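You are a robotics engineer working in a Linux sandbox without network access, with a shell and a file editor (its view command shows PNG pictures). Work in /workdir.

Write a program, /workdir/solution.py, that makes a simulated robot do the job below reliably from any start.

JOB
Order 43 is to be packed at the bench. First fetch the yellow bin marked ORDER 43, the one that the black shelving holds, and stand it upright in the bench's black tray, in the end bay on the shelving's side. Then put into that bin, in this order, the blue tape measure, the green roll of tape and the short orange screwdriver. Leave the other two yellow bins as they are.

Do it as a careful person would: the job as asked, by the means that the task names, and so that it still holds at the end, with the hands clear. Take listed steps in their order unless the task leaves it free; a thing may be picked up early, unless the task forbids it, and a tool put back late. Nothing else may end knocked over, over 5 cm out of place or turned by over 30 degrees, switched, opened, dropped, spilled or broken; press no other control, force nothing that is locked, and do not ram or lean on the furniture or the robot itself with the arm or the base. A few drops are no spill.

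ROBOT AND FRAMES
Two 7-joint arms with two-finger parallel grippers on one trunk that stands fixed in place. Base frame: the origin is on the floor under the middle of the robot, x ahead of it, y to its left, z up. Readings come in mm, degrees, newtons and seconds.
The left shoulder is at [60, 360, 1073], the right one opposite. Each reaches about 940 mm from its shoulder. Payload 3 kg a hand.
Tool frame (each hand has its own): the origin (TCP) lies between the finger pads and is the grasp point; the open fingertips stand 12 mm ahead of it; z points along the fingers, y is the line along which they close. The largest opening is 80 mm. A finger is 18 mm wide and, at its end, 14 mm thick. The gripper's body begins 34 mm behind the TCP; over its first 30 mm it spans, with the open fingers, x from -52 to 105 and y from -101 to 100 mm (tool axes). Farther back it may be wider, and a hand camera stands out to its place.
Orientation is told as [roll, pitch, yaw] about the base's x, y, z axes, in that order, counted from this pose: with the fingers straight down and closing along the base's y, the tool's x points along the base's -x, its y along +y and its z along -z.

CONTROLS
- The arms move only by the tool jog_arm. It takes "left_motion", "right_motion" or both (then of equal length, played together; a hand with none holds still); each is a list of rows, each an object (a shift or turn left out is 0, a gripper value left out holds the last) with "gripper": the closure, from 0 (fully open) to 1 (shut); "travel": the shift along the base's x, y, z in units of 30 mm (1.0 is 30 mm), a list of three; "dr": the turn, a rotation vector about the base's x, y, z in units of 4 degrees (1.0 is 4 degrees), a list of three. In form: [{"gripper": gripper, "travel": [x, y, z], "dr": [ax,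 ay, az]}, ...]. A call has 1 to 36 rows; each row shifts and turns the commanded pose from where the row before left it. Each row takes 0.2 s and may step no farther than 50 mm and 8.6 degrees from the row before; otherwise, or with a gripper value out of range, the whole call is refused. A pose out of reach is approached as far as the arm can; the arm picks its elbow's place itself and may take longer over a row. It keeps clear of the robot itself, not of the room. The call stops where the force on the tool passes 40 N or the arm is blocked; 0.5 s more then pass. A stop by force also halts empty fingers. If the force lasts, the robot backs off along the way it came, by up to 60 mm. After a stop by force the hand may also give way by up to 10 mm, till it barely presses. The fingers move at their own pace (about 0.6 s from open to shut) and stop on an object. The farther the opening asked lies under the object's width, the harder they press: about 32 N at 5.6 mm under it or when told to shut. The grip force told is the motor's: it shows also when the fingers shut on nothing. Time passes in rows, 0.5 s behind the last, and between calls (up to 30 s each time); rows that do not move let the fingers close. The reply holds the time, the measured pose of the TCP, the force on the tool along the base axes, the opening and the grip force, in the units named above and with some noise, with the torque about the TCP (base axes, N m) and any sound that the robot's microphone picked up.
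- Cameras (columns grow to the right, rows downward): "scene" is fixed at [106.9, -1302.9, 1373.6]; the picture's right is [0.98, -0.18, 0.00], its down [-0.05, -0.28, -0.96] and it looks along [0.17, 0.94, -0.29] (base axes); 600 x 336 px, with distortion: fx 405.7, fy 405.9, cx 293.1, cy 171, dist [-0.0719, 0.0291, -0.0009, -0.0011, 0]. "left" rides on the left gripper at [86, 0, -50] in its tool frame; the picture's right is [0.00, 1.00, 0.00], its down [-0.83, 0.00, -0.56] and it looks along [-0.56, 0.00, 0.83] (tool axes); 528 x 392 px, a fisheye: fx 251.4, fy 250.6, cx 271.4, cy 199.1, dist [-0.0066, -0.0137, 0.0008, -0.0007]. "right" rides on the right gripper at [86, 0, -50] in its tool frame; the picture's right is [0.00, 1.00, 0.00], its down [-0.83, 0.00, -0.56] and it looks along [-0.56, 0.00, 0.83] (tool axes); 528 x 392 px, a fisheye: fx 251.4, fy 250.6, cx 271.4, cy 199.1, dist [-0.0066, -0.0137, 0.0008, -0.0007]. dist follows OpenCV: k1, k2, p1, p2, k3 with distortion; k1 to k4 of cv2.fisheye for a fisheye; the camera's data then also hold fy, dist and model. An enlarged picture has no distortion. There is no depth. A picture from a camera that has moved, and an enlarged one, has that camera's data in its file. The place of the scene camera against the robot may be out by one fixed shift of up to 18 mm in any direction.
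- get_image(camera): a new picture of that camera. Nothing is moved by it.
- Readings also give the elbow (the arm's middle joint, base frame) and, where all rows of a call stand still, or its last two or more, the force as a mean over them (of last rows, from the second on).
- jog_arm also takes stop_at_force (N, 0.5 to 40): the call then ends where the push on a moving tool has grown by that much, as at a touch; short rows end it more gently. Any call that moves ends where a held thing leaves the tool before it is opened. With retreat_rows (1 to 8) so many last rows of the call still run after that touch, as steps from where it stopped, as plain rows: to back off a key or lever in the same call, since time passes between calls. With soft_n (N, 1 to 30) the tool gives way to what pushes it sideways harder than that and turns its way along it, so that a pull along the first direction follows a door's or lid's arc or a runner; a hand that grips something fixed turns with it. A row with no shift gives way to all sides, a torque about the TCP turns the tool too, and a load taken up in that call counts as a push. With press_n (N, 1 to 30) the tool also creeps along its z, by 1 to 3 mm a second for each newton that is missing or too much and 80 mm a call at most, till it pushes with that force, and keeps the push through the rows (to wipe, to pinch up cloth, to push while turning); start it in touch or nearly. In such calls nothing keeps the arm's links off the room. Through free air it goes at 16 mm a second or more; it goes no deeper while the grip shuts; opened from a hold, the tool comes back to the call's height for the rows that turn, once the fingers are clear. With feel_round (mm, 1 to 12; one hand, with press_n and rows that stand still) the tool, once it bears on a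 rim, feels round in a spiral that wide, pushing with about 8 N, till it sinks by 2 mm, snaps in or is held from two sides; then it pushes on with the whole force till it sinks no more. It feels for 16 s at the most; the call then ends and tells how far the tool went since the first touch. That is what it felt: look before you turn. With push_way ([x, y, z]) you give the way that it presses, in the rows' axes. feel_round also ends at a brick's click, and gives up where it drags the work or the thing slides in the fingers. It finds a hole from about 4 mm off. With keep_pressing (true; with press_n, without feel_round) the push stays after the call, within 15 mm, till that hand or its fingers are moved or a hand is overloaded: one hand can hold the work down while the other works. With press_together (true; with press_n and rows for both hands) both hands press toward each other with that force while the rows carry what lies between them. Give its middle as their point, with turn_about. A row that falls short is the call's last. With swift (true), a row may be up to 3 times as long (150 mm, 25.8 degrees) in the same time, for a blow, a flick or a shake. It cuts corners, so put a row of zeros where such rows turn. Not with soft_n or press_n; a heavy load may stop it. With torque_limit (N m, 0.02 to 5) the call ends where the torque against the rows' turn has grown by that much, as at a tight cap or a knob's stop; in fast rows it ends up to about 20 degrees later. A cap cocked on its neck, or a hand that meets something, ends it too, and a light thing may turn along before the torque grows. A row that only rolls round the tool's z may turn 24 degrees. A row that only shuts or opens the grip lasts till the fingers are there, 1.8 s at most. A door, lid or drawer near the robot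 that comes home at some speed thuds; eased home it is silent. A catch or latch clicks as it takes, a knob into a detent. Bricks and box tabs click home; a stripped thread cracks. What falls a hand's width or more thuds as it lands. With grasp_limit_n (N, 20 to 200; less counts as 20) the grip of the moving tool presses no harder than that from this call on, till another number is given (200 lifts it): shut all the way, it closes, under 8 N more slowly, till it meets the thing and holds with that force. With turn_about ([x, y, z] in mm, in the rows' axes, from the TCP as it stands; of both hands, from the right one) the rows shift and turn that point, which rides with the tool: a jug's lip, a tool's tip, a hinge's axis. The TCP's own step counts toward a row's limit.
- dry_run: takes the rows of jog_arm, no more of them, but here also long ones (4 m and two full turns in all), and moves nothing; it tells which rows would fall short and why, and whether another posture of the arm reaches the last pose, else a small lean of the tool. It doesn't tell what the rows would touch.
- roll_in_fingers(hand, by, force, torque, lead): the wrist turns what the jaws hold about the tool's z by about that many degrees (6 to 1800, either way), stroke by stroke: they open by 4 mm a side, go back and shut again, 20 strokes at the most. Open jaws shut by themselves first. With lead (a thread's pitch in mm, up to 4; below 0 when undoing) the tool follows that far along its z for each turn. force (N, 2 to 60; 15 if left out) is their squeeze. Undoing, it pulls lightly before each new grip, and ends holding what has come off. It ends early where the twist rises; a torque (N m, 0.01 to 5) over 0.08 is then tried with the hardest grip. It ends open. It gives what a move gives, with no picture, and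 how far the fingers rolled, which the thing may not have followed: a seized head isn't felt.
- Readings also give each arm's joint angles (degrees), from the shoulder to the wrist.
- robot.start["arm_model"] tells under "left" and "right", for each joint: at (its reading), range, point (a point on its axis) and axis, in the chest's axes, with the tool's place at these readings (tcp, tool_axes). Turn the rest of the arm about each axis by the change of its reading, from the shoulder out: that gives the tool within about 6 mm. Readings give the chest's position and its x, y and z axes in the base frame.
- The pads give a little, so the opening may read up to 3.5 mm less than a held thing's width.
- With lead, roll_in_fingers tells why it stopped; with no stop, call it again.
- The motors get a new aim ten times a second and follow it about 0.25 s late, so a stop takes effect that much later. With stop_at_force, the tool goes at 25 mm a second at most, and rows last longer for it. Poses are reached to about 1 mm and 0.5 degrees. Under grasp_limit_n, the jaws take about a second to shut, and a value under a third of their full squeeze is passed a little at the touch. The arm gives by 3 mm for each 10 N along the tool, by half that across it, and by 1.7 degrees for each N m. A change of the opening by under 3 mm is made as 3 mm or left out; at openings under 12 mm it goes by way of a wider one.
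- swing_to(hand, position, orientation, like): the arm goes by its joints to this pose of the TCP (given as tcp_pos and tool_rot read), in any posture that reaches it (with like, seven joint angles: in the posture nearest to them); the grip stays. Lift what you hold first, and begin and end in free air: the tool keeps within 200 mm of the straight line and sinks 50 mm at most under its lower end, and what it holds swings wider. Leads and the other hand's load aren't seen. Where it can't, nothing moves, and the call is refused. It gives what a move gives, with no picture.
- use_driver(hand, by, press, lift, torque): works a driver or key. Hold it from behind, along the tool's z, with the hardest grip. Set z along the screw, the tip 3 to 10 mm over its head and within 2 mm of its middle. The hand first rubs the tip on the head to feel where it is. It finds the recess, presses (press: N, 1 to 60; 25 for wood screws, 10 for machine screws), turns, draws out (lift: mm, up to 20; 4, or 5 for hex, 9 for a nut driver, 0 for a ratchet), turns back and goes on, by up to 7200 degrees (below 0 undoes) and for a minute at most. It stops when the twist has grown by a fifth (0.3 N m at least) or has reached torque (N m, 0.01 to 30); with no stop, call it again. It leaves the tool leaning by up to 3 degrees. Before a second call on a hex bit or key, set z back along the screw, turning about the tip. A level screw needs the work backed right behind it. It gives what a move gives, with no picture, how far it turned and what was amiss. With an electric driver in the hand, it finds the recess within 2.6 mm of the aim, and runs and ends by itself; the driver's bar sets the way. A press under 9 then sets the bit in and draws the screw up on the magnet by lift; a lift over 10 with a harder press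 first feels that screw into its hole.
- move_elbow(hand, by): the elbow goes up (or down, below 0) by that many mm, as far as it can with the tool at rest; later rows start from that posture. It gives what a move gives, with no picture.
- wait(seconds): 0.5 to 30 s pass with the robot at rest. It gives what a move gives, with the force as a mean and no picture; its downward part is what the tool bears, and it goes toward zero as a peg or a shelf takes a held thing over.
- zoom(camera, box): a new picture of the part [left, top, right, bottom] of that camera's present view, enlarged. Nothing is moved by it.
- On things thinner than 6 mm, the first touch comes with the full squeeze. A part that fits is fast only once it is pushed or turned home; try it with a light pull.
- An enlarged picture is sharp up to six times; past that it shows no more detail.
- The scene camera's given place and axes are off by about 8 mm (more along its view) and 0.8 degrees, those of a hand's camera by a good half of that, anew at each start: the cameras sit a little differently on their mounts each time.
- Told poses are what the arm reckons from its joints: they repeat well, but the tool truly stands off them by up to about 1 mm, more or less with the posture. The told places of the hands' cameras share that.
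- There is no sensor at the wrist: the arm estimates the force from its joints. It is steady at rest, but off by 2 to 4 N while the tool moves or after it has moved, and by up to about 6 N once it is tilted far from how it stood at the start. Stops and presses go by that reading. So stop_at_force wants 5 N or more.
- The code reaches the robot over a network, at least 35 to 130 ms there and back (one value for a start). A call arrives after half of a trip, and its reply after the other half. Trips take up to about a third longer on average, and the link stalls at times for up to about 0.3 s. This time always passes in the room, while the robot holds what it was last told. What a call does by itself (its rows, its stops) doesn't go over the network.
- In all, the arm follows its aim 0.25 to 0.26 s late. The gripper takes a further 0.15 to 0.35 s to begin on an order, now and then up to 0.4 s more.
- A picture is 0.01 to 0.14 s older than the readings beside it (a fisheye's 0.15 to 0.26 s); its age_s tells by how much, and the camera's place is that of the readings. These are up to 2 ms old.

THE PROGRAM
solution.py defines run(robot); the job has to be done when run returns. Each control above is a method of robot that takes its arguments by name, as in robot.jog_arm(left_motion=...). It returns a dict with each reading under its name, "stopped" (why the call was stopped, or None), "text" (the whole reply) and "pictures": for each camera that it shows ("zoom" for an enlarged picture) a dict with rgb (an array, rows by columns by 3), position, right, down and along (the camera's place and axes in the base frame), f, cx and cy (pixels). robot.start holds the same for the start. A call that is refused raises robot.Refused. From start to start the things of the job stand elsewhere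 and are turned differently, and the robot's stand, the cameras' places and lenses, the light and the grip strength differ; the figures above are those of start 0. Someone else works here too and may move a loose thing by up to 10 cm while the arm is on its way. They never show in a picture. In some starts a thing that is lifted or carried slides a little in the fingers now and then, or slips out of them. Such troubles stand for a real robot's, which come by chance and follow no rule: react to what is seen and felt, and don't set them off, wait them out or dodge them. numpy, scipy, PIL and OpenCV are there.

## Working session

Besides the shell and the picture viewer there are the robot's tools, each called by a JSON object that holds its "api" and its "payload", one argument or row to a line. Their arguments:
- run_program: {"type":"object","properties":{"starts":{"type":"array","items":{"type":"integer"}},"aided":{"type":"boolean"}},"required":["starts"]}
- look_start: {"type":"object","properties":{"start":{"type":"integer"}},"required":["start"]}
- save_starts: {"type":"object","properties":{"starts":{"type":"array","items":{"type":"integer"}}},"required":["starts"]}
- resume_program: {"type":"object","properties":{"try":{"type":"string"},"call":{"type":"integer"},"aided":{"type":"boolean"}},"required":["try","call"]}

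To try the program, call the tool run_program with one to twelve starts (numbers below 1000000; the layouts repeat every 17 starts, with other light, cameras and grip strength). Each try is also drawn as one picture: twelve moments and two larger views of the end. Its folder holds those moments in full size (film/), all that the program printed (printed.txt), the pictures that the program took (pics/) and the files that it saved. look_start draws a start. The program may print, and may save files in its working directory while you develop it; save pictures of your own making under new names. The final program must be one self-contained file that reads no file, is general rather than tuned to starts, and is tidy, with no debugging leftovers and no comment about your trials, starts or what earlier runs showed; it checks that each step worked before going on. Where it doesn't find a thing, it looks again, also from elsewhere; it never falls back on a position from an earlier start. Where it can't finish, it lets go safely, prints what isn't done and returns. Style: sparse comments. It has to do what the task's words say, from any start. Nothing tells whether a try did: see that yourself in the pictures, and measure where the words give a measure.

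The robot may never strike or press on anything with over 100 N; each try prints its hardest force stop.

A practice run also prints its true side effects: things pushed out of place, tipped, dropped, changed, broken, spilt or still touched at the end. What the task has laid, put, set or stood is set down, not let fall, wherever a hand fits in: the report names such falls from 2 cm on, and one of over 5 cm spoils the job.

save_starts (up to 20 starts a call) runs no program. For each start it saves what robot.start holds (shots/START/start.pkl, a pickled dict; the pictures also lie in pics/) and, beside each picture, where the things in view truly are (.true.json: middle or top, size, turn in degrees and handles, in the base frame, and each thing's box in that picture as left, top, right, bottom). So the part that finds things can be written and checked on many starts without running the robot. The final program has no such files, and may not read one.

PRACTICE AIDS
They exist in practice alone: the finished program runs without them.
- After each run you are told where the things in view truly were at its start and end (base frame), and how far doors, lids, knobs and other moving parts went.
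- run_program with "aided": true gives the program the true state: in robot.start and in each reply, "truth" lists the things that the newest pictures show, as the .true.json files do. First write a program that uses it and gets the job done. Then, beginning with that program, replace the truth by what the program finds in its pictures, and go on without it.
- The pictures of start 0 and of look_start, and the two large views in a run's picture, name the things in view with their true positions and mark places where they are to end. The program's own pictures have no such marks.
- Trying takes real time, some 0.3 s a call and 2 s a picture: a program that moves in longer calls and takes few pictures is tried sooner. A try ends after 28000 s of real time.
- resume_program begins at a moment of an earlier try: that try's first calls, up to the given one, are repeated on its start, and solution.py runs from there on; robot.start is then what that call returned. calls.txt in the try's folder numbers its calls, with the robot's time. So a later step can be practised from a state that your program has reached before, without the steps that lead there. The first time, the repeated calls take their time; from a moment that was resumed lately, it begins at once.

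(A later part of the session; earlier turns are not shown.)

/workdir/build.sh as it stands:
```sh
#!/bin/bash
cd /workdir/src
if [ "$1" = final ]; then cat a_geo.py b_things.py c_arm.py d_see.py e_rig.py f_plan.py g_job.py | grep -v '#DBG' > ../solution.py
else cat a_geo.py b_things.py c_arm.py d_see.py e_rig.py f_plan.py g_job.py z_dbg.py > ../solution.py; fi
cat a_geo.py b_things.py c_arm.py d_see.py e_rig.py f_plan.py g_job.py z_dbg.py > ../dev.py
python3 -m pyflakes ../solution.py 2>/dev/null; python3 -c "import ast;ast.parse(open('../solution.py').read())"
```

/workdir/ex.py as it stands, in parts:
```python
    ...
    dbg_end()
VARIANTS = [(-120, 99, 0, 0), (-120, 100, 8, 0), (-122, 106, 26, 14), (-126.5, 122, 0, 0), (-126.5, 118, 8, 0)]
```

```bash
cd /workdir; cat src/f_plan.py src/z_dbg.py lg.py
```

```text
# ---------------------------------------------------------------- the workplace and the ways through it

@dataclass
class Pick:
    hand: str
    hover: np.ndarray   # the posture from which the fingers go in
    grasp: np.ndarray   # the tool's pose
    held: np.ndarray    # the thing's pose in the shut fingers
    width: float
    direct: bool
    cost: float


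class Cell:
    """What is known of the workplace, and plans for it."""

    def __init__(self, rig):
        self.rig = rig
        self.bay = None
        self.other_bins = []
        self.lying = {}     # thing: (spot, index of its rest)

    def pose_of(self, thing):
        spot, rest = self.lying[thing]
        return spot @ thing.rests[rest][0]

    def in_bay_axes(self, T):
        return np.linalg.inv(self.bay) @ T

    def gaps(self, balls, skip=None):
        """How far the balls are from the things around and from the tops below."""
        boxes, tops = [box for T in self.other_bins for box in boxes_at(T, BIN_OUTLINE)], []
        if self.bay is not None:
            boxes += boxes_at(self.bay, FITTINGS)
            tops += boxes_at(self.bay, TOPS)
        if BIN in self.lying and skip is not BIN:
            boxes += boxes_at(self.pose_of(BIN), BIN_WALLS)
        items = [balls_at(self.pose_of(item), item.balls) for item in ITEMS if item in self.lying and item is not skip]
        around = np.minimum(box_gaps(balls, boxes), ball_gaps(balls, np.vstack([NO_BALLS, *items])))
        return around.min(-1), box_gaps(balls, tops).min(-1)

    def room(self, hand, q, tool_balls, skip=None, other_arm=NO_BALLS):
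        arm = self.rig.arms[hand]
        tool = balls_at(arm.pose(q), tool_balls)
        balls = np.concatenate([arm.balls(q)[..., 3:, :] + [0, 0, 0, 10], tool], -2)
        around, below = self.gaps(balls, skip)
        own = ball_gaps(tool, beads(arm.shoulder - [0, 0, 300], arm.shoulder, 90)).min(-1)
        return np.min([around, own, ball_gaps(balls, other_arm).min(-1)], 0), below

    def way(self, hand, goal, tool_balls, skip=None):
        """Postures that lead to the goal, as directly as the room allows."""
        arm, start = self.rig.arms[hand], self.rig.joints(hand)
        ends, other = arm.pose(np.array([start, goal])), OTHER[hand]
        other_arm = np.vstack([self.rig.arms[other].balls(self.rig.joints(other)) + [0, 0, 0, 20],
                               balls_at(self.rig.tool(other), beads((0, -60, -60), (0, 60, -60), 100))])
        wanted = min(30., .8 * np.min(self.room(hand, np.array([start, goal]), tool_balls, skip, other_arm)) - 1)
        legs = int(np.ceil(max(np.abs(goal - start).max() / 70, distance(*ends) / 250, .1)))
        line = np.linspace(start, goal, legs + 1)
        best = -np.inf, None
        for lift, pull in sorted(itertools.product((0, 50, 100, 170, 250, 350), (0, 70, 150)), key=sum):
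            vias = arm.pose(line)
            places = np.linspace(*ends[:, :3, 3], legs + 1)
            inward = (arm.shoulder + [300, 0, 0] - places) * [1, 1, 0]
            places += pull * inward / np.maximum(np.linalg.norm(inward, axis=1, keepdims=True), 150)
            places[:, 2] = np.maximum(places[:, 2], ends[:, 2, 3].min() + lift)
            vias[:, :3, 3] = places
            way = np.vstack([start, arm.solve(line, vias, 12)[0], goal])
            way = way[np.r_[True, np.abs(np.diff(way[:-1], axis=0)).max(1) > 3, True]]
            if len(way) > 2 and np.abs(way[-1] - way[-2]).max() < 3:
                way = np.delete(way, -2, 0)
            dense = np.vstack([np.linspace(a, b, int(np.abs(b - a).max() / 2.5) + 3) for a, b in zip(way, way[1:])])
            room = np.min(self.room(hand, dense, tool_balls, skip, other_arm))
            if room > best[0]:
                best = room, way[1:]
            if room >= wanted:
                break
        if best[0] < min(wanted, 6.):
            raise Trouble(f'no free way for the {hand} arm')
        return best[1]

    def posture(self, hand, goals, tool_balls, costs=0., skip=None, least=25.):
        """The best free posture for any of the goals."""
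        arm = self.rig.arms[hand]
        q, index = arm.postures(goals)
        if len(q):
            room = np.minimum(*self.room(hand, q, tool_balls, skip))
            cost = (np.broadcast_to(costs, len(goals))[index] + arm.strain(q) + np.maximum(least + 25 - room, 0) / 10
                    + np.abs(q - self.rig.joints(hand)).max(1) / 100 + 1e3 * (room < least))
            if cost.min() < 1e3:
                return q[cost.argmin()]
        raise Trouble(f'no free posture for the {hand} arm')

    def outlook(self, hand, point, yaws, pitches, distances, opening=80):
        """A posture in which the camera looks at the point; earlier values are preferred."""
        yaw, pitch, away = grid(yaws, pitches, distances)
        camera = self.rig.cameras[hand]
        goals = tool_pose((0, 0, 0), yaw, pitch)
        goals[:, :3, 3] = point - placed(goals, (camera[:3, 3] + away[:, None] * camera[:3, 2])[:, None])[:, 0]
        order = grid(*(range(len(values)) for values in (yaws, pitches, distances))).sum(0)
        return self.posture(hand, goals, hand_balls(opening), order)

    def approaches(self, hand, grasps, costs, tool_balls, skip, back):
        """The cheapest grasp that the arm can go straight into: its index, the posture before it, its cost."""
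        arm, best = self.rig.arms[hand], (None, None, np.inf)
        order = np.argsort(costs)
        for chunk in np.array_split(order, len(order) // 100 + 1):
            if not len(chunk) or costs[chunk[0]] > best[2]:
                break
            q, index = arm.postures(grasps[chunk])
            if not len(q):
                continue
            index = chunk[index]
            way, good = arm.follow(q, backed(grasps[index], back))
            around, below = np.min(self.room(hand, way, tool_balls, skip), -1)
            stay = np.abs(way[:, -1] - self.rig.joints(hand)).max(1)
            cost = (costs[index] + arm.strain(way).max(1) + np.maximum(25 - around, 0) ** 2 / 40
                    + np.minimum(stay, 30) / 15 + stay / 200)
            cost[~good | (around < 4) | (below < 2)] = np.inf
            if cost.min() < best[2]:
                best = index[cost.argmin()], way[cost.argmin(), -1], cost.min()
        return best

    def pick(self, hand, item, direct):
        """The best way for this hand to take the item: fit for the bin if direct, else any."""
        spot, rest = self.lying[item]
        T, holds = self.pose_of(item), np.array(item.rests[rest][1], float)
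        holds = holds[holds[:, 5] > 0] if direct else holds
        skews = [0] if direct or item is ROLL else np.arange(-50, 51, 10)
        pitches = np.arange(*DIRECT_PITCH[item], 5) if direct else np.arange(-20, 51, 10)
        which, skew, pitch, roll = grid(range(len(holds)), skews, pitches, [0] if direct else [0, -8, 8])
        x, height, yaw, width, cost, _ = holds[which.astype(int)].T
        places = np.c_[x, 0 * x, height + np.abs(roll) / 2]
        grasps = spot @ tool_pose(places, yaw + skew, pitch, roll)
        slack = ball_gaps(balls_at(backed(grasps, 0), hand_balls(80)), balls_at(T, item.balls)).min(-1)
        around, below = self.gaps(balls_at(grasps, hand_balls(80)), item)
        cost = cost + (skew / 12) ** 2 + np.abs(roll) / 2 + ((pitch - BEST_PITCH[item]) / 18) ** 2 + np.maximum(8 - slack, 0)
        usable = np.flatnonzero((slack > 2.5) & (around > 4) & (below > 2))
        index, hover, total = self.approaches(hand, grasps[usable], cost[usable], hand_balls(80), item, HOVER)
        if index is None:
            return None
        k = usable[index]
        square = spot @ tool_pose(places[k], yaw[k], pitch[k], roll[k])
        return Pick(hand, hover, grasps[k], np.linalg.inv(square) @ T, width[k], direct, total)

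    def best_pick(self, item):
        direct = self.pick('right', item, True)
        if direct and direct.cost < 14:
            return direct
        picks = [pick for pick in (self.pick(hand, item, False) for hand in OTHER) if pick]
        if direct and not any(pick.cost < direct.cost - 6 for pick in picks):
            return direct
        if not picks:
            raise Trouble(f'the {item.name} lies where no hand can take it')
        return min(picks, key=lambda pick: pick.cost)

    def handover(self, item, pick):
        """Where on the deck to set the held item so that the right hand can take it for the bin."""
        spot, rest = self.lying[item]
        grasp = self.pose_of(item) @ np.linalg.inv(pick.held)
        x, y, spin = grid((270, 310, 350), np.arange(150, 400, 40), np.arange(-180, 180, 30))
        spots = pose(placed(self.bay, np.c_[x, y, np.full(len(x), DECK)]), turn(spin) @ spot[:3, :3])
        goals = spots @ np.linalg.inv(spot) @ grasp
        around = self.gaps(balls_at(goals, np.vstack([hand_balls(80), balls_at(pick.held, item.balls)])), item)[0]
        cost = np.abs(spin) / 60 + distance(spots, spot) / 150 + np.maximum(45 - around, 0) / 4
        tried = 0
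        try:
            for k in np.argsort(cost):
                index, hover, total = self.approaches(pick.hand, goals[k:k + 1], cost[k:k + 1], hand_balls(80), item, HOVER)
                if index is None or total > cost[k] + 6 + tried / 10:
                    continue
                self.lying[item] = spots[k], rest
                onward = self.pick('right', item, True)
                if onward and onward.cost < 7 + tried / 5:
                    return goals[k], hover, spots[k]
                tried += 1
        finally:
            self.lying[item] = spot, rest
        raise Trouble(f'no place to hand the {item.name} over')

    def drop(self, item, held, width):
        """The lowest pose of the tool in the bin, and how far above that the item is expected to touch."""
        T = self.pose_of(BIN)
        side = np.sign(T[1, 1])
        pitch, aside, height = grid(np.arange(0, 31, 5), np.arange(-4, 31, 2), np.arange(40, 76, 2))
        goals = T @ tool_pose(np.c_[np.full(len(pitch), item.slot), -side * aside, height], 90 * side, pitch)
        walls = boxes_at(T, BIN_WALLS)
        balls = balls_at(goals @ held, item.balls)
        gap = (balls[..., 2] - balls[..., 3]).min(-1) - T[2, 3] - BIN_FLOOR
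        room = np.minimum(box_gaps(balls_at(goals, hand_balls(min(width + 12, 80))), walls).min(-1), box_gaps(balls, walls).min(-1))
        lean = np.degrees(np.arccos(np.abs((goals @ held)[:, 2, :3]).max(-1).clip(0, 1)))
        cost = np.abs(gap + 6) / 2 + np.maximum(9 - room, 0) ** 2 / 4 + 1e3 * (room < 2)
        if item is TAPE_MEASURE:
            cost += lean / 2
        best = cost.argmin()
        if cost[best] >= 1e3:
            raise Trouble(f'the {item.name} does not fit into the bin as it is held')
        return goals[best], -gap[best]


HOVER = 90.
BEST_PITCH = {TAPE_MEASURE: 15, ROLL: 5, SCREWDRIVER: 5}
DIRECT_PITCH = {TAPE_MEASURE: (5, 26), ROLL: (-15, 36), SCREWDRIVER: (-15, 26)}




import pickle, time
np.set_printoptions(precision=1, suppress=True, linewidth=220)
DBG = {'log': []}
TRUE_NAMES = {'bin': 'parts bin', 'tape measure': 'tape measure', 'roll of tape': 'insulating tape', 'screwdriver': 'stubby screwdriver'}
def dbg_fmt(a):
    if isinstance(a, (float, np.floating)): return f'{a:.2f}'
    if isinstance(a, (list, tuple)): return '(' + ' '.join(dbg_fmt(b) for b in a) + ')'
    return str(a)
def dbg(*a): print(f"[{DBG['job'].rig.state['time']:.0f}s c{DBG['n']}]", *[dbg_fmt(b) for b in a])
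def dbg_angles(T): return Rotation.from_matrix(T[:3, :3] @ DOWN).as_euler('yxz', degrees=True)[[2, 0, 1]]
def dbg_start(job):
    DBG.update(job=job, n=0, truth={}, log=[], t0=time.process_time())
    robot = job.rig.robot
    class Spy:
        Refused = robot.Refused; start = robot.start
        def __getattr__(self, name):
            def call(**kw):
                DBG['n'] += 1
                try: r = getattr(robot, name)(**kw)
                except robot.Refused as e:
                    dbg('REFUSED', name, str(e)[:200]); raise
                extra = [l for l in r['text'].split('\n') if not l.startswith(('time', 'left_', 'right_', 'chest', 'picture', 'truth', 'left joints allow', 'right joints allow')) and l.strip()]
                if name not in ('zoom', 'get_image') and (r['stopped'] or extra): dbg('>>', name, ' | '.join(extra).replace('the commanded pose now lies on the row'+chr(39)+'s line, as far along as the tool got','').replace('the force on the tool changed by as much as was asked','TOUCH')[:200] if extra else r['stopped'])
                DBG['last'] = r.get('truth')
                for t in r.get('truth') or []:
                    if t['name'] in TRUE_NAMES.values() and not (t['name'] == 'parts bin' and abs(t['yaw'] + 90) < 5 and t['centre'][1] > -150):
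                        DBG['truth'][t['name']] = (DBG['n'], t)
                return r
            return call
    job.rig.robot = Spy()
def dbg_true(name):
    n, t = DBG['truth'].get(TRUE_NAMES[name], (None, None))
    return t if n == DBG['n'] else None
def dbg_shot(tag, shot, job, extra=None):
    pic = dict(shot.picture); pic['rgb'] = cv2.imencode('.png', pic['rgb'])[1]
    hand = min(OTHER, key=lambda h: distance(job.rig.tool(h), shot.tool))
    DBG['log'].append(dict(tag=tag, n=DBG['n'], pic=pic, tool=shot.tool, in_front=shot.in_front, mount=shot.mount, truth=DBG.get('last'), hand=hand,
                           bay=job.cell.bay, bins=job.cell.other_bins, extra=extra, opening=job.rig.opening(hand), lying={k.name: v for k, v in job.cell.lying.items()}))
    name = 'bin' if tag.startswith('bin_') else tag.partition(' ')[2]
    t = dbg_true(name) if name in TRUE_NAMES and not tag.startswith('seen') else None
    if t: dbg(' ', tag, 'true', t['centre'], t['yaw'], 'tilt', t.get('tilt'), 'foot', t['foot_top_z'][0], 'in tool', placed(np.linalg.inv(shot.tool), [t['centre']])[0], 'w', job.rig.opening(hand))
def dbg_seen(thing, shots, spot, rest, fit, job):
    for shot in shots: dbg_shot('seen ' + thing.name, shot, job, (spot, rest, fit))
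    t = dbg_true(thing.name)
    err = '' if not t else f"err {spot[:2, 3] - t['centre'][:2]} {wrapped(heading(spot) - t['yaw'] - 90 * (thing is BIN)) * (thing is not ROLL):.1f} tilt {t.get('tilt')}"
    dbg('seen', thing.name, spot[:3, 3], f'{heading(spot):.1f}', 'rest', rest, 'fit', fit, err)
def dbg_end():
    dbg('cpu', time.process_time() - DBG['t0'])
    pickle.dump(DBG['log'], open('log.pkl', 'wb'))
from dev import *
def load(run):
    L=pickle.load(open(f'runs/{run}/log.pkl','rb'))
    for e in L:
        e['pic']['rgb']=cv2.imdecode(e['pic']['rgb'],1)
        s=Shot(e['pic'],e['tool'],e['opening'],e['mount']); e['shot']=s
    return L
def sheet(ims,cols,out='pics/a.png',scale=1,tags=None):
    ims=[cv2.resize(np.ascontiguousarray(i),None,fx=scale,fy=scale,interpolation=cv2.INTER_AREA if scale<1 else cv2.INTER_CUBIC) for i in ims]
    h=max(i.shape[0] for i in ims); w=max(i.shape[1] for i in ims); M=np.zeros((h*((len(ims)+cols-1)//cols),w*cols,3),np.uint8)
    for k,i in enumerate(ims):
        M[k//cols*h:k//cols*h+i.shape[0],k%cols*w:k%cols*w+i.shape[1]]=i
        if tags: cv2.putText(M,tags[k],(k%cols*w+3,k//cols*h+13),0,.45,(0,255,255),1)
    cv2.imwrite(out,M)
if __name__=='__main__':
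    import sys,re
    L=[e for e in load(sys.argv[1]) if re.search(sys.argv[2],f"{e['n']} {e['tag']}")]
    sheet([e['pic']['rgb'][:,:,::-1] for e in L],int(sys.argv[3]),scale=float(sys.argv[4]),tags=[f"{e['n']} {e['tag']}" for e in L])
```

```bash
cd /workdir; cat src/g_job.py
```

```text
# ---------------------------------------------------------------- the job

PAIR = Thing('pair of bins', 'yellow', 215, [(points + [0, y, 0], True) for y in (-83.5, 83.5) for points, _ in BIN.pieces],
             NO_BALLS, [(pose(), [])])
PAIR_TO_BAY = np.array([13.5, -255.5, -TRAY])
BIN_IN_BAY = pose((10, 0, TRAY), turn(180))


class Job:
    def __init__(self, robot):
        self.rig = Rig(robot)
        self.cell = Cell(self.rig)
        self.calibrated = set()
        self.done = []

    # ---- moving

    def travel(self, hand, goal, load=NO_BALLS, skip=None):
        """Goes to a posture through free air; False if it was stopped."""
        balls = np.vstack([hand_balls(self.rig.opening(hand)), load])
        return all(self.rig.swing(hand, q) for q in self.cell.way(hand, goal, balls, skip))

    def go(self, hand, goal):
        if not (self.travel(hand, goal) or self.travel(hand, goal)):
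            raise Trouble(f'the {hand} arm was stopped on its way')

    def parked(self, hand):
        return tool_pose((330, 1.25 * self.rig.arms[hand].shoulder[1], 1300))

    def park(self, hand):
        goal = self.parked(hand)
        if distance(self.rig.tool(hand), goal) > 30:
            self.go(hand, self.cell.posture(hand, goal[None], hand_balls(80)))

    def look(self, hand, point, yaws, pitches, distances):
        self.go(hand, self.cell.outlook(hand, np.asarray(point, float), yaws, pitches, distances))
        return self.rig.shot(hand)

    def lower(self, hand, goal, touch_height):
        """Goes down to the goal, slowly from a little over the height above it at which a touch is expected."""
        if self.rig.jog(hand, shifted(goal, (max(touch_height, 0) + 10) * UP), 5, touch=9):
            self.rig.jog(hand, goal, 1.5, touch=6)
        dbg('lowered', hand, 'above goal', (self.rig.tool(hand) - goal)[:3, 3], 'expected', touch_height, self.rig.state['stopped'])  #DBG

    def holds(self, hand, width):
        return abs(self.rig.opening(hand) - width) < max(6, .25 * width)

    def bay_point(self, x, y, z):
        return placed(self.cell.bay, [(x, y, z)])[0]

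    # ---- finding

    def survey(self):
        """Finds the two standing bins and from them the bay, and calibrates the right camera on them."""
        rig, cell = self.rig, self.cell
        for hand in OTHER:
            level = self.parked(hand)
            level[2, 3] = max(level[2, 3], rig.tool(hand)[2, 3] + 20)
            rig.jog(hand, level, 35)
        for point in ((430, -50), (600, -150), (450, 150), (350, -250)):
            shot = self.look('right', (*point, 900), (0, -20), (10, 20), (520,))
            spot, _, fit = locate(PAIR, [shot], np.array(point), TRAY, 220, (-8, 0, 8))
            dbg('pair', spot[:3, 3], heading(spot), fit)  #DBG
            if fit > .75:
                break
        else:
            raise Trouble('the tray was not found')
        cell.other_bins = [spot @ pose((0, y, 0)) for y in (-83.5, 83.5)]
        cell.bay = pose(spot[:3, 3] + PAIR_TO_BAY)
        self.calibrate('right', [shot], (-80, 90, 170))
        cell.bay = pose(np.mean(cell.other_bins, 0)[:3, 3] + PAIR_TO_BAY)
        shot = self.look('right', self.bay_point(40, 0, DECK), (0, -20), (25, 15), (330,))
        dbg_shot('bay', shot, self)  #DBG
        dbg('bay', cell.bay[:3, 3], [(T[:3, 3], heading(T)) for T in cell.other_bins])  #DBG

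    def calibrate(self, hand, shots, yaws):
        middle = np.mean(self.cell.other_bins, 0)[:3, 3] + 90 * UP
        for yaw, away in zip(yaws, (400, 300, 340)):
            shots.append(self.look(hand, middle, (yaw, yaw + 20, yaw - 20), (12, 24, 0), (away, away + 60)))
        for shot in shots: dbg_shot('cal', shot, self)  #DBG
        mount, bins, fit = calibrate(shots, self.cell.other_bins, bool(self.calibrated))
        dbg('mount', hand, mount, fit)  #DBG
        if fit < .8:
            raise Trouble(f'the {hand} camera could not be calibrated')
        self.rig.mounts[hand], self.cell.other_bins = mount, bins
        self.calibrated.add(hand)

    def spot_bin(self, shots, place, floor, spread, yaws=range(0, 360, 15)):
        beside = [(T, BIN.pieces) for T in self.cell.other_bins] if floor < SHELF else []
        spot, _, fit = locate(BIN, shots, place, floor, spread, yaws, beside)
        dbg_seen(BIN, shots, spot, 0, fit, self)  #DBG
        if fit > .7:
            self.cell.lying[BIN] = spot, 0
        return fit > .7

    def check_bin(self, shot):
        """Looks for the bin about where it was last."""
        spot = self.cell.pose_of(BIN)
        return self.spot_bin([shot], spot[:3, 3], spot[2, 3], 110, heading(spot) + np.arange(-30, 31, 10))

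    def find_bin(self, shelf_first):
        shelf = [(self.bay_point(x, -520, SHELF), (-90, -70, -110)) for x in (-310, -60, -500)]
        tray = [(self.bay_point(0, 0, TRAY), yaws) for yaws in ((70, 50), (0, -20))]
        for place, yaws in shelf + tray if shelf_first else tray + shelf:
            try:
                shot = self.look('right', place + 70 * UP, yaws, (0, -12, 12), (370, 430))
            except Trouble:
                continue
            if self.spot_bin([shot], place, place[2], 170):
                return
        raise Trouble('the bin was not found')

    def floor_under(self, point):
        x, y, _ = point - self.cell.bay[:3, 3]
        return TRAY if -166 < x < 160 and -85 < y < 430 else DECK

    def spot_item(self, item, shot, near=None):
        """Looks for the item on the bench, at the patches of its colour; True if it is found."""
        places = shot.patches(item.colour, self.cell.bay, np.arange(-160, 540, 3), np.arange(-130, 620, 3), DECK + 25)
        if near is not None:
            places = [place for place in places if np.linalg.norm((place - near)[:2]) < 150]
        found = [locate(item, [shot], place, self.floor_under(place), 30, (0,) if item is ROLL else range(0, 360, 15))
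                 for place in places[:3]]
        spot, rest, fit = max(found, key=lambda result: result[2], default=(pose(), 0, 0))
        dbg_seen(item, [shot], spot, rest, fit, self)  #DBG
        if fit > .4:
            self.cell.lying[item] = spot, rest
        return fit > .4

    def find_item(self, item):
        """Looks over the deck from several sides, noting all the items that are still to be packed."""
        self.park('left')
        for (x, y), yaws in (((330, 250), (10, 30)), ((330, 380), (60, 90)), ((300, 100), (-60, -40)),
                             ((200, 150), (170, 150)), ((100, 250), (90, 60))):
            try:
                shot = self.look('right', self.bay_point(x, y, DECK + 20), yaws, (0, 12, -12), (340, 400))
            except Trouble:
                continue
            if item in [other for other in ITEMS if other.name not in self.done and self.spot_item(other, shot)]:
                return
        raise Trouble(f'the {item.name} was not found')

    # ---- the bin

    def bin_in_bay(self):
        T = self.cell.in_bay_axes(self.cell.pose_of(BIN))
        feet = placed(T, block((-118, -66, 0), (96, 66, 0)))
        return bool((np.abs(feet[:, :2]) < (163, 79)).all()) and T[2, 3] < SHELF

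    def bin_grasps(self):
        lean = np.array([8, 14, 20, 26])
        return self.cell.pose_of(BIN) @ tool_pose(BIN_LIP, 90, 0, -lean), (lean - 8) / 2

    def take_bin(self):
        """Grips the bin by the lip of its back wall and lifts it; its pose in the hand, or None."""
        rig, cell = self.rig, self.cell
        for _ in range(5):
            grasps, costs = self.bin_grasps()
            index, hover, _ = cell.approaches('right', grasps, costs, hand_balls(48), BIN, HOVER)
            if index is None:
                raise Trouble('the bin stands where the hand cannot take it')
            grasp = grasps[index]
            if distance(rig.tool('right'), backed(grasp, HOVER)) < 15:
                break
            self.go('right', hover)
            if not self.check_bin(rig.shot('right')):
                return None
        else:
            return None
        rig.grip('right', 48)
        if rig.jog('right', backed(grasp, 45)) and rig.jog('right', grasp, 4, touch=9):
            dbg_shot('bin_at', rig.shot('right'), self)  #DBG
            rig.grip('right', 0)
            dbg('bin grip', rig.opening('right'), rig.state['right_grasp_force'])  #DBG
            if self.holds('right', 15):
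                rig.jog('right', shifted(grasp, 35 * UP), 6)
                dbg_shot('bin_lifted', rig.shot('right'), self)  #DBG
                if self.holds('right', 15):
                    return np.linalg.inv(grasp) @ cell.pose_of(BIN)
        dbg('bin grasp failed', rig.state['stopped'], rig.opening('right'))  #DBG
        rig.grip('right', 48)
        rig.jog('right', backed(rig.tool('right'), HOVER))
        rig.grip('right', 80)
        return None

    def set_bin(self, held):
        rig, cell = self.rig, self.cell
        load = balls_at(held, BIN.balls)
        goal = cell.bay @ BIN_IN_BAY @ np.linalg.inv(held)
        above = cell.posture('right', shifted(goal, 190 * UP)[None], np.vstack([hand_balls(15), load]), skip=BIN)
        if self.travel('right', above, load, BIN) and self.holds('right', 15):
            dbg_shot('bin_above', rig.shot('right'), self)  #DBG
            rig.jog('right', shifted(goal, 50 * UP), 12)
            dbg_shot('bin_low', rig.shot('right'), self)  #DBG
            self.lower('right', shifted(goal, -10 * UP), 10)
        dbg('bin set', rig.state['stopped'], rig.opening('right'))  #DBG
        rig.grip('right', 48)
        rig.jog('right', backed(rig.tool('right'), HOVER))
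        rig.grip('right', 80)
        cell.lying[BIN] = cell.bay @ BIN_IN_BAY, 0

    def fetch_bin(self):
        carried = False
        for _ in range(6):
            self.find_bin(not carried)
            if self.bin_in_bay():
                self.done.append(BIN.name)
                return
            held = self.take_bin()
            if held is not None:
                self.set_bin(held)
                carried = True
        raise Trouble('the bin could not be stood in its bay')

    # ---- the items

    def recheck(self, hand, item):
        """Looks at the item from close by; how far it lies from where it was thought to, or None if it is not seen."""
        before = self.cell.pose_of(item)
        if not (self.spot_item(item, self.rig.shot(hand, before[:3, 3], 75), before[:3, 3])
                or self.spot_item(item, self.rig.shot(hand), before[:3, 3])):
            del self.cell.lying[item]
            return None
        return distance(before, self.cell.pose_of(item))

    def take(self, item):
        """Picks the item up; the pick, or None if that failed."""
        rig, cell = self.rig, self.cell
        seen_from = None
        for _ in range(7):
            pick = cell.best_pick(item)
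            hand, hover = pick.hand, backed(pick.grasp, HOVER)
            dbg('pick', item.name, hand, pick.direct, 'cost', pick.cost, pick.grasp[:3, 3], dbg_angles(pick.grasp), pick.hover)  #DBG
            if hand == seen_from and distance(rig.tool(hand), hover) < 35 and np.abs(rig.joints(hand) - pick.hover).max() < 25:
                break
            self.park(OTHER[hand])
            if hand not in self.calibrated:
                self.calibrate(hand, [], (-90, 0, 90))
            self.go(hand, pick.hover)
            if self.recheck(hand, item) is None:
                return None
            seen_from = hand
        else:
            return None
        rig.jog(hand, hover)
        rig.jog(hand, backed(pick.grasp, 55))
        dbg_shot('near ' + item.name, rig.shot(hand), self)  #DBG
        if rig.jog(hand, pick.grasp, 3, touch=8):
            dbg_shot('at ' + item.name, rig.shot(hand), self)  #DBG
            rig.grip(hand, 0)
            dbg('grip', rig.opening(hand), rig.state[hand + '_grasp_force'])  #DBG
            if rig.opening(hand) > 20:
                rig.jog(hand, shifted(backed(rig.tool(hand), 15), 25 * UP), 6)
                dbg_shot('lifted ' + item.name, rig.shot(hand), self)  #DBG
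                if rig.opening(hand) > 20:
                    return pick
        dbg('grasp failed', rig.state['stopped'], rig.opening(hand))  #DBG
        rig.grip(hand, 80)
        rig.jog(hand, hover)
        del cell.lying[item]
        return None

    def hand_over(self, item, pick):
        rig, cell, hand = self.rig, self.cell, pick.hand
        goal, hover, spot = cell.handover(item, pick)
        dbg('handover', goal[:3, 3], dbg_angles(goal))  #DBG
        rest = cell.lying.pop(item)[1]
        if self.travel(hand, hover, balls_at(pick.held, item.balls)) and rig.opening(hand) > 20:
            rig.jog(hand, shifted(goal, 35 * UP))
            dbg_shot('over ' + item.name, rig.shot(hand), self)  #DBG
            self.lower(hand, shifted(goal, -4 * UP), 4)
            cell.lying[item] = spot, rest
        dbg('handed', rig.state['stopped'], rig.opening(hand))  #DBG
        rig.grip(hand, 80)
        rig.jog(hand, backed(rig.tool(hand), HOVER))

    def put_in(self, item, pick):
        rig, cell = self.rig, self.cell
        del cell.lying[item]
        load, width = balls_at(pick.held, item.balls), rig.opening('right')
        balls = np.vstack([hand_balls(width), load])
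        goal, touch = cell.drop(item, pick.held, width)
        rise = TRAY + BIN_TOP + 25 - (balls_at(goal, balls) @ [0, 0, 1, -1]).min()
        above = shifted(goal, rise * UP)
        gate = shifted(above, (self.bay_point(235, 20, 0) - above[:3, 3]) * [1, 1, 0])
        for via in (gate, above):
            if not self.travel('right', cell.posture('right', via[None], balls, least=10), load) or rig.opening('right') < 20:
                dbg('lost', rig.state['stopped'], rig.opening('right'))  #DBG
                rig.grip('right', 80)
                return
        dbg_shot('above ' + item.name, rig.shot('right'), self)  #DBG
        dbg('drop', placed(np.linalg.inv(cell.pose_of(BIN)), goal[None, :3, 3]), dbg_angles(goal), touch)  #DBG
        rig.jog('right', above)
        self.lower('right', goal, touch)
        dbg_shot('down ' + item.name, rig.shot('right'), self)  #DBG
        rig.grip('right', width + 12)
        dbg_shot('let ' + item.name, rig.shot('right'), self)  #DBG
        rig.jog('right', above, 10)
        rig.grip('right', 80)
        self.done.append(item.name)
        self.check_bin(self.look('right', cell.pose_of(BIN)[:3, 3] + 50 * UP, (90, 70), (30, 20), (330,)))

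    def pack(self, item):
        for _ in range(8):
            if item not in self.cell.lying:
                self.find_item(item)
            pick = self.take(item)
            if pick:
                (self.put_in if pick.direct else self.hand_over)(item, pick)
            if item.name in self.done:
                return
        raise Trouble(f'the {item.name} could not be put into the bin')


def run(robot):
    job = Job(robot)
    dbg_start(job)  #DBG
    try:
        job.survey()
        job.fetch_bin()
        for item in ITEMS:
            job.pack(item)
        job.park('right')
    except Trouble as trouble:
        print('Not done:', trouble)
    finally:  #DBG
        dbg_end()  #DBG
```

```bash
cd /workdir; ls runs/009_start14 runs/009_start14/film runs/010_start4; cat runs/009_start14/printed.txt | head -60; cat runs/010_start4/printed.txt | tail -20
```

```text
runs/009_start14:
calls.txt
film
film.png
log.pkl
pics
printed.txt
solution.py

runs/009_start14/film:
00_0s.png
01_19s.png
02_33s.png
03_52s.png
04_66s.png
05_84s.png
06_95s.png
07_115s.png
08_130s.png
09_154s.png
10_172s.png
11_201s.png

runs/010_start4:
calls.txt
film
film.png
pics
printed.txt
solution.py
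[11s c5] pair [419.7 -44.2 814. ] 0.15 0.95
[23s c14] mount right [-3.1  2.9  8.3  0.3 -0.4  0.1] 0.98
[30s c17] bay [ 435.2 -306.1    0. ] (([ 420.7 -133.9  814. ] 0.52) ([422.6  32.8 814. ] 0.27))
[35s c21] seen bin [ 118.7 -834.1  998. ] -89.6 rest 0 fit 0.97 err [-1.3 -1.1] -0.6 tilt 0
[40s c24] seen bin [ 119.9 -832.5  998. ] -89.9 rest 0 fit 0.98 err [-0.1  0.5] -0.9 tilt 0
[46s c28]   bin_at true (120.00 -833.00 1061.00) -179.00 tilt 0 foot 998.00 in tool [  -0.5 -109.    84.6] w 47.90
[49s c29] bin grip 16.00 22.60
[50s c31]   bin_lifted true (120.00 -832.00 1097.00) -179.00 tilt 0 foot 1032.00 in tool [  -0.2 -109.9   83.5] w 15.80
[59s c37]   bin_above true (448.00 -306.00 1061.00) 90.00 tilt 3 foot 990.00 in tool [   0.8 -105.4   89.1] w 16.30
[59s c38] >> jog_arm stopped in row 8 (right hand): the held thing left the tool; the commanded pose is now the measured one heard: thud | stopped in row 8 (right hand): the held thing left the tool; the commanded pose is now the measured one
[61s c39]   bin_low true (492.00 -302.00 890.00) 91.00 tilt 7 foot 810.00 in tool [  3.6 -41.9 157.7] w 0.00
[66s c41] >> jog_arm stopped in row 5 (right hand): the force on the tool changed by as much as was asked; the commanded pose now lies on the row's line, as far along as the tool got stopped in row 5 (right hand): the force on the tool changed by as much as was asked; the commanded pose now lies on the row's line, as far along as the tool got
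[67s c41] lowered right above goal [ 0.9 -0.1 23.3] expected 10 stopped in row 5 (right hand): the force on the tool changed by as much as was asked; the commanded pose now lies on the row's line, as far along as the tool got
[67s c41] bin set stopped in row 5 (right hand): the force on the tool changed by as much as was asked; the commanded pose now lies on the row's line, as far along as the tool got 0.00
[78s c48] seen bin [ 524.9 -298.1  814. ] -177.4 rest 0 fit 1.03 err [3.9 3.9] 2.6 tilt 9
[86s c52] seen bin [ 517.2 -309.9  814. ] 174.9 rest 0 fit 0.85 err [-3.8 -7.9] -5.1 tilt 9
[88s c54] seen bin [ 519.5 -301.3  814. ] 177.3 rest 0 fit 0.84 err [-1.5  0.7] -2.7 tilt 9
[91s c57] >> jog_arm stopped in row 12 (right hand): the force on the tool changed by as much as was asked; the commanded pose now lies on the row's line, as far along as the tool got stopped in row 12 (right hand): the force on the tool changed by as much as was asked; the commanded pose now lies on the row's line, as far along as the tool got
[94s c57] bin grasp failed stopped in row 12 (right hand): the force on the tool changed by as much as was asked; the commanded pose now lies on the row's line, as far along as the tool got 47.90
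[105s c64] seen bin [ 524.4 -298.5  814. ] -177.5 rest 0 fit 1.03 err [3.4 3.5] 2.5 tilt 9
[112s c68] seen bin [ 516.9 -309.3  814. ] 174.6 rest 0 fit 0.85 err [-4.1 -7.3] -5.4 tilt 9
[113s c70] seen bin [ 519.2 -302.4  814. ] 177.2 rest 0 fit 0.83 err [-1.8 -0.4] -2.8 tilt 9
[116s c73] >> jog_arm stopped in row 12 (right hand): the force on the tool changed by as much as was asked; the commanded pose now lies on the row's line, as far along as the tool got stopped in row 12 (right hand): the force on the tool changed by as much as was asked; the commanded pose now lies on the row's line, as far along as the tool got
[119s c73] bin grasp failed stopped in row 12 (right hand): the force on the tool changed by as much as was asked; the commanded pose now lies on the row's line, as far along as the tool got 47.90
[130s c80] seen bin [ 524.6 -297.8  814. ] -177.2 rest 0 fit 1.03 err [3.6 4.2] 2.8 tilt 9
[138s c84] seen bin [ 516.4 -308.6  814. ] 174.8 rest 0 fit 0.85 err [-4.6 -6.6] -5.2 tilt 9
[139s c86] seen bin [ 518.6 -303.   814. ] 177.0 rest 0 fit 0.84 err [-2.4 -1. ] -3.0 tilt 9
[142s c89] >> jog_arm stopped in row 12 (right hand): the force on the tool changed by as much as was asked; the commanded pose now lies on the row's line, as far along as the tool got stopped in row 12 (right hand): the force on the tool changed by as much as was asked; the commanded pose now lies on the row's line, as far along as the tool got
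[145s c89] bin grasp failed stopped in row 12 (right hand): the force on the tool changed by as much as was asked; the commanded pose now lies on the row's line, as far along as the tool got 47.90
[156s c96] seen bin [ 524.7 -297.1  814. ] -177.1 rest 0 fit 1.03 err [3.7 4.9] 2.9 tilt 9
[164s c100] seen bin [ 516.7 -310.4  814. ] 175.0 rest 0 fit 0.85 err [-4.3 -8.4] -5.0 tilt 9
[165s c102] seen bin [ 519.1 -303.4  814. ] 177.4 rest 0 fit 0.83 err [-1.9 -1.4] -2.6 tilt 9
[168s c105] >> jog_arm stopped in row 12 (right hand): the force on the tool changed by as much as was asked; the commanded pose now lies on the row's line, as far along as the tool got stopped in row 12 (right hand): the force on the tool changed by as much as was asked; the commanded pose now lies on the row's line, as far along as the tool got
[171s c105] bin grasp failed stopped in row 12 (right hand): the force on the tool changed by as much as was asked; the commanded pose now lies on the row's line, as far along as the tool got 47.90
[182s c112] seen bin [ 523.7 -296.8  814. ] -177.0 rest 0 fit 1.03 err [3.7 5.2] 3.0 tilt 9
[189s c116] seen bin [ 515.9 -308.5  814. ] 175.0 rest 0 fit 0.85 err [-4.1 -6.5] -5.0 tilt 9
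[191s c118] seen bin [ 518.5 -301.9  814. ] 177.4 rest 0 fit 0.84 err [-1.5  0.1] -2.6 tilt 9
[194s c121] >> jog_arm stopped in row 12 (right hand): the force on the tool changed by as much as was asked; the commanded pose now lies on the row's line, as far along as the tool got stopped in row 12 (right hand): the force on the tool changed by as much as was asked; the commanded pose now lies on the row's line, as far along as the tool got
[197s c121] bin grasp failed stopped in row 12 (right hand): the force on the tool changed by as much as was asked; the commanded pose now lies on the row's line, as far along as the tool got 47.90
Not done: the bin could not be stood in its bay
[201s c124] cpu 12.04
[4s c2] VARIANT -120 99 0 0
Traceback (most recent call last):
  File "solution.py", line 1199, in run
    job.go('right', cell.posture('right', backed(grasp, 70)[None], hand_balls(48), skip=BIN, least=0)); first = False
                    ~~~~~~~~~~~~^^^^^^^^^^^^^^^^^^^^^^^^^^^^^^^^^^^^^^^^^^^^^^^^^^^^^^^^^^^^^^^^^^^^^
  File "solution.py", line 691, in posture
    raise Trouble(f'no free posture for the {hand} arm')
<run_path>.Trouble: no free posture for the right arm
```

View /workdir/start0/pics/000_scene.png

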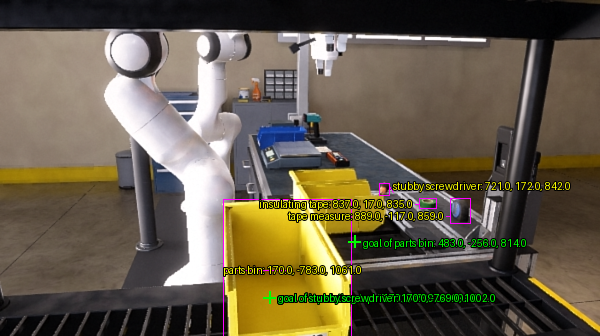

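```bash
cd /workdir; python3 - <<'E'
s=open('ex.py').read()
s=s.replace("VARIANTS = [(-120, 99, 0, 0), (-120, 100, 8, 0), (-122, 106, 26, 14), (-126.5, 122, 0, 0), (-126.5, 118, 8, 0)]","VARIANTS = [(-120, 100, 8, 0), (-120, 99, 0, 0), (-122, 106, 26, 14), (-126.5, 122, 0, 0), (-126.5, 118, 8, 0)]")
open('ex.py','w').write(s)
E
./build.sh; cat dev.py ex.py > solution.py
```

```text
(no output)
```

{"api": "run_program", "payload": {
  "starts": [4],
  "aided": true
}}

```text
start 4: the program ran to its end; ended at 162 s after 74 calls; force stops 0; side effects: none; picture: runs/011_start4/film.png
truly, at the start (base frame, mm): parts bin middle [120.0, -833.0, 1061.0], turned -179.0 degrees; right tray bay top [433.0, -306.0, 814.0], turned -90.0 degrees; tape measure middle [643.0, -29.0, 859.0], turned 28.0 degrees; insulating tape middle [877.0, -63.0, 835.0], turned -63.0 degrees; stubby screwdriver middle [831.0, 67.0, 842.0], turned 41.0 degrees
truly, at the end (base frame, mm): parts bin middle [133.0, -841.0, 1061.0], turned -178.0 degrees; right tray bay top [433.0, -306.0, 814.0], turned -90.0 degrees; tape measure middle [643.0, -29.0, 859.0], turned 28.0 degrees; yellow bin top [133.0, -827.0, 1002.0], turned -178.0 degrees; insulating tape middle [877.0, -63.0, 835.0], turned -63.0 degrees; stubby screwdriver middle [831.0, 67.0, 842.0], turned 41.0 degrees
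  3.8 -134.5  132.4] w 0.00
[125s c56] F (1.10 0.70 -1.10) (-0.05 0.28 0.09) 15.80
[125s c57] >> jog_arm the right wrist leant on something, up to 25 N | hardest press of base, trunk or arm so far: 44 N | stops so far: 8 | stopped in row 13 (right hand): the arm was blocked (hand on something outside); t
[128s c58] >> jog_arm the right wrist leant on something, up to 21 N | hardest press of base, trunk or arm so far: 44 N | stops so far: 8
[130s c59] >> jog_arm the right wrist leant on something, up to 34 N | hardest press of base, trunk or arm so far: 44 N | stops so far: 9 | stopped in row 2 (right hand): the arm was blocked (hand on something outside); th
[131s c60]   bin_down true (119.00 -841.00 1061.00) 180.00 tilt 0 foot 998.00 in tool [   0.8 -131.1  101.2] w 60.20
[131s c60] VARIANT -126.50 118 8 0
[131s c61] >> jog_arm the right wrist leant on something, up to 9 N | hardest press of base, trunk or arm so far: 44 N | stops so far: 9
[133s c62] >> jog_arm the right wrist leant on something, up to 20 N | hardest press of base, trunk or arm so far: 44 N | stops so far: 9
[134s c63] >> jog_arm hardest press of base, trunk or arm so far: 44 N | stops so far: 9
[137s c64] >> jog_arm hardest press of base, trunk or arm so far: 44 N | stops so far: 9
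[139s c64] grip 15.00 22.10 (1.50 -1.10 -1.10)
[139s c65] >> jog_arm hardest press of base, trunk or arm so far: 44 N | stops so far: 9
[141s c66]   bin_lift true (119.00 -841.00 1106.00) 180.00 tilt 0 foot 1042.00 in tool [   0.1 -118.1   72. ] w 15.00
[141s c67] >> jog_arm hardest press of base, trunk or arm so far: 44 N | stops so far: 9
[148s c68]   bin_shake true (119.00 -835.00 1094.00) 180.00 tilt 6 foot 1016.00 in tool [  -0.2 -110.8   81.8] w 15.70
[148s c68] F (1.50 -1.70 -2.90) (0.37 0.15 0.06) 22.10
[148s c69] >> jog_arm hardest press of base, trunk or arm so far: 44 N | stops so far: 9
[155s c70]   bin_shake true (135.00 -825.00 1086.00) -178.00 tilt 16 foot 984.00 in tool [ -13.4 -100.1   88.1] w 15.40
[155s c70] F (2.50 0.20 -2.90) (0.21 -0.12 0.28) 22.00
[155s c71] >> jog_arm hardest press of base, trunk or arm so far: 44 N | stops so far: 9 | stopped in row 16 (right hand): TOUCH; 
[159s c72] >> jog_arm hardest press of base, trunk or arm so far: 44 N | stops so far: 9
[161s c73] >> jog_arm hardest press of base, trunk or arm so far: 44 N | stops so far: 9
[162s c74]   bin_down true (133.00 -841.00 1061.00) -178.00 tilt 0 foot 998.00 in tool [ -14.6 -117.3  143. ] w 60.50
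[162s c74] cpu 0.72
```

```bash
cd /workdir; cut -c1-210 runs/011_start4/printed.txt | grep -v '>> jog_arm hardest' | head -70
```

```text
[4s c2] VARIANT -120 100 8 0
[17s c8] grip 2.80 21.50 (-0.50 -0.50 0.50)
[20s c10]   bin_lift true (120.00 -837.00 1119.00) -179.00 tilt 6 foot 1041.00 in tool [  -0.5 -119.6   42.6] w 2.80
[26s c12]   bin_shake true (120.00 -837.00 1118.00) -179.00 tilt 6 foot 1041.00 in tool [  -0.1 -118.8   43.4] w 2.80
[26s c12] F (1.90 -0.40 -2.30) (0.29 0.18 -0.05) 22.00
[33s c14]   bin_shake true (120.00 -837.00 1119.00) -179.00 tilt 6 foot 1042.00 in tool [   0.5 -119.5   42.5] w 2.80
[33s c14] F (1.30 -0.40 -3.00) (0.36 0.23 -0.02) 21.80
[42s c18]   bin_down true (120.00 -840.00 1061.00) -179.00 tilt 0 foot 998.00 in tool [  -0.8 -119.9  124.4] w 59.50
[42s c18] VARIANT -120 99 0 0
[43s c20] >> jog_arm the right wrist leant on something, up to 24 N | stops so far: 1 | stopped in row 3 (right hand): the arm was blocked (hand on something outside); the commanded pose is now the measured one
[44s c21] >> jog_arm the right wrist leant on something, up to 29 N | stops so far: 2 | stopped in row 3 (right hand): the arm was blocked; the commanded pose is now the measured one
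[45s c22] >> jog_arm the right wrist leant on something, up to 24 N | stops so far: 2
[47s c22] grip 0.00 15.60 (1.30 -1.60 0.70)
[47s c23] >> jog_arm the right wrist leant on something, up to 39 N | hardest press of base, trunk or arm so far: 38 N | stops so far: 3 | stopped in row 2 (right hand): the arm was blocked (hand on something o
[49s c24]   bin_lift true (120.00 -840.00 1061.00) -179.00 tilt 0 foot 998.00 in tool [   1.2 -131.6  109.1] w 0.00
[57s c26]   bin_shake true (120.00 -840.00 1061.00) -179.00 tilt 0 foot 998.00 in tool [   2.3 -130.8  109.9] w 0.00
[57s c26] F (1.40 1.30 -0.40) (-0.20 0.20 0.03) 15.30
[64s c28]   bin_shake true (120.00 -840.00 1061.00) -179.00 tilt 0 foot 998.00 in tool [   2.3 -131.1  109.1] w 0.00
[64s c28] F (0.70 0.30 0.30) (0.08 0.18 0.06) 15.90
[64s c29] >> jog_arm the right wrist leant on something, up to 32 N | hardest press of base, trunk or arm so far: 38 N | stops so far: 3 | stopped in row 11 (right hand): TOUCH; 
[66s c30] >> jog_arm the right wrist leant on something, up to 21 N | hardest press of base, trunk or arm so far: 38 N | stops so far: 3
[68s c31] >> jog_arm the right wrist leant on something, up to 16 N | hardest press of base, trunk or arm so far: 38 N | stops so far: 4 | stopped in row 2 (right hand): the arm was blocked (hand on something o
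[69s c32]   bin_down true (120.00 -842.00 1061.00) -180.00 tilt 0 foot 998.00 in tool [   1.2 -132.6   82. ] w 60.20
[69s c32] VARIANT -122 106 26 14
[79s c36] grip 14.00 0.10 (1.30 1.20 0.30)
[82s c38]   bin_lift true (119.00 -835.00 1082.00) 180.00 tilt 8 foot 1000.00 in tool [  1.9 -75.1 109.6] w 14.00
[89s c40]   bin_shake true (118.00 -836.00 1083.00) 180.00 tilt 7 foot 1003.00 in tool [  2.4 -76.7 109.2] w 13.60
[89s c40] F (1.90 0.60 -2.80) (0.19 0.06 0.01) 20.20
[96s c42]   bin_shake true (118.00 -836.00 1085.00) 180.00 tilt 6 foot 1006.00 in tool [  2.8 -77.8 107.5] w 13.30
[96s c42] F (1.40 -0.70 -2.10) (0.25 0.23 0.03) 19.70
[103s c46]   bin_down true (119.00 -841.00 1061.00) 180.00 tilt 0 foot 998.00 in tool [  1.2 -88.7 161.6] w 60.50
[103s c46] VARIANT -126.50 122 0 0
[104s c48] >> jog_arm the right wrist leant on something, up to 109 N | hardest press of base, trunk or arm so far: 38 N | stops so far: 5 | stopped in row 7 (right hand): the arm was blocked (hand on something
[106s c49] >> jog_arm the right wrist leant on something, up to 16 N | hardest press of base, trunk or arm so far: 38 N | stops so far: 6 | stopped in row 2 (right hand): the arm was blocked (hand on something 
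[110s c50] grip 0.00 15.50 (0.90 0.00 0.20)
[110s c51] >> jog_arm the right wrist leant on something, up to 44 N | hardest press of base, trunk or arm so far: 44 N | stops so far: 7 | stopped in row 3 (right hand): the arm was blocked (hand on something 
[112s c52]   bin_lift true (119.00 -841.00 1061.00) 180.00 tilt 0 foot 998.00 in tool [   2.4 -134.5  132.3] w 0.00
[118s c54]   bin_shake true (119.00 -841.00 1061.00) 180.00 tilt 0 foot 998.00 in tool [   2.9 -134.7  132.1] w 0.00
[118s c54] F (0.30 -0.60 -0.90) (0.07 0.03 -0.04) 16.00
[125s c56]   bin_shake true (119.00 -841.00 1061.00) 180.00 tilt 0 foot 998.00 in tool [   3.8 -134.5  132.4] w 0.00
[125s c56] F (1.10 0.70 -1.10) (-0.05 0.28 0.09) 15.80
[125s c57] >> jog_arm the right wrist leant on something, up to 25 N | hardest press of base, trunk or arm so far: 44 N | stops so far: 8 | stopped in row 13 (right hand): the arm was blocked (hand on something
[128s c58] >> jog_arm the right wrist leant on something, up to 21 N | hardest press of base, trunk or arm so far: 44 N | stops so far: 8
[130s c59] >> jog_arm the right wrist leant on something, up to 34 N | hardest press of base, trunk or arm so far: 44 N | stops so far: 9 | stopped in row 2 (right hand): the arm was blocked (hand on something 
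[131s c60]   bin_down true (119.00 -841.00 1061.00) 180.00 tilt 0 foot 998.00 in tool [   0.8 -131.1  101.2] w 60.20
[131s c60] VARIANT -126.50 118 8 0
[131s c61] >> jog_arm the right wrist leant on something, up to 9 N | hardest press of base, trunk or arm so far: 44 N | stops so far: 9
[133s c62] >> jog_arm the right wrist leant on something, up to 20 N | hardest press of base, trunk or arm so far: 44 N | stops so far: 9
[139s c64] grip 15.00 22.10 (1.50 -1.10 -1.10)
[141s c66]   bin_lift true (119.00 -841.00 1106.00) 180.00 tilt 0 foot 1042.00 in tool [   0.1 -118.1   72. ] w 15.00
[148s c68]   bin_shake true (119.00 -835.00 1094.00) 180.00 tilt 6 foot 1016.00 in tool [  -0.2 -110.8   81.8] w 15.70
[148s c68] F (1.50 -1.70 -2.90) (0.37 0.15 0.06) 22.10
[155s c70]   bin_shake true (135.00 -825.00 1086.00) -178.00 tilt 16 foot 984.00 in tool [ -13.4 -100.1   88.1] w 15.40
[155s c70] F (2.50 0.20 -2.90) (0.21 -0.12 0.28) 22.00
[162s c74]   bin_down true (133.00 -841.00 1061.00) -178.00 tilt 0 foot 998.00 in tool [ -14.6 -117.3  143. ] w 60.50
[162s c74] cpu 0.72
```

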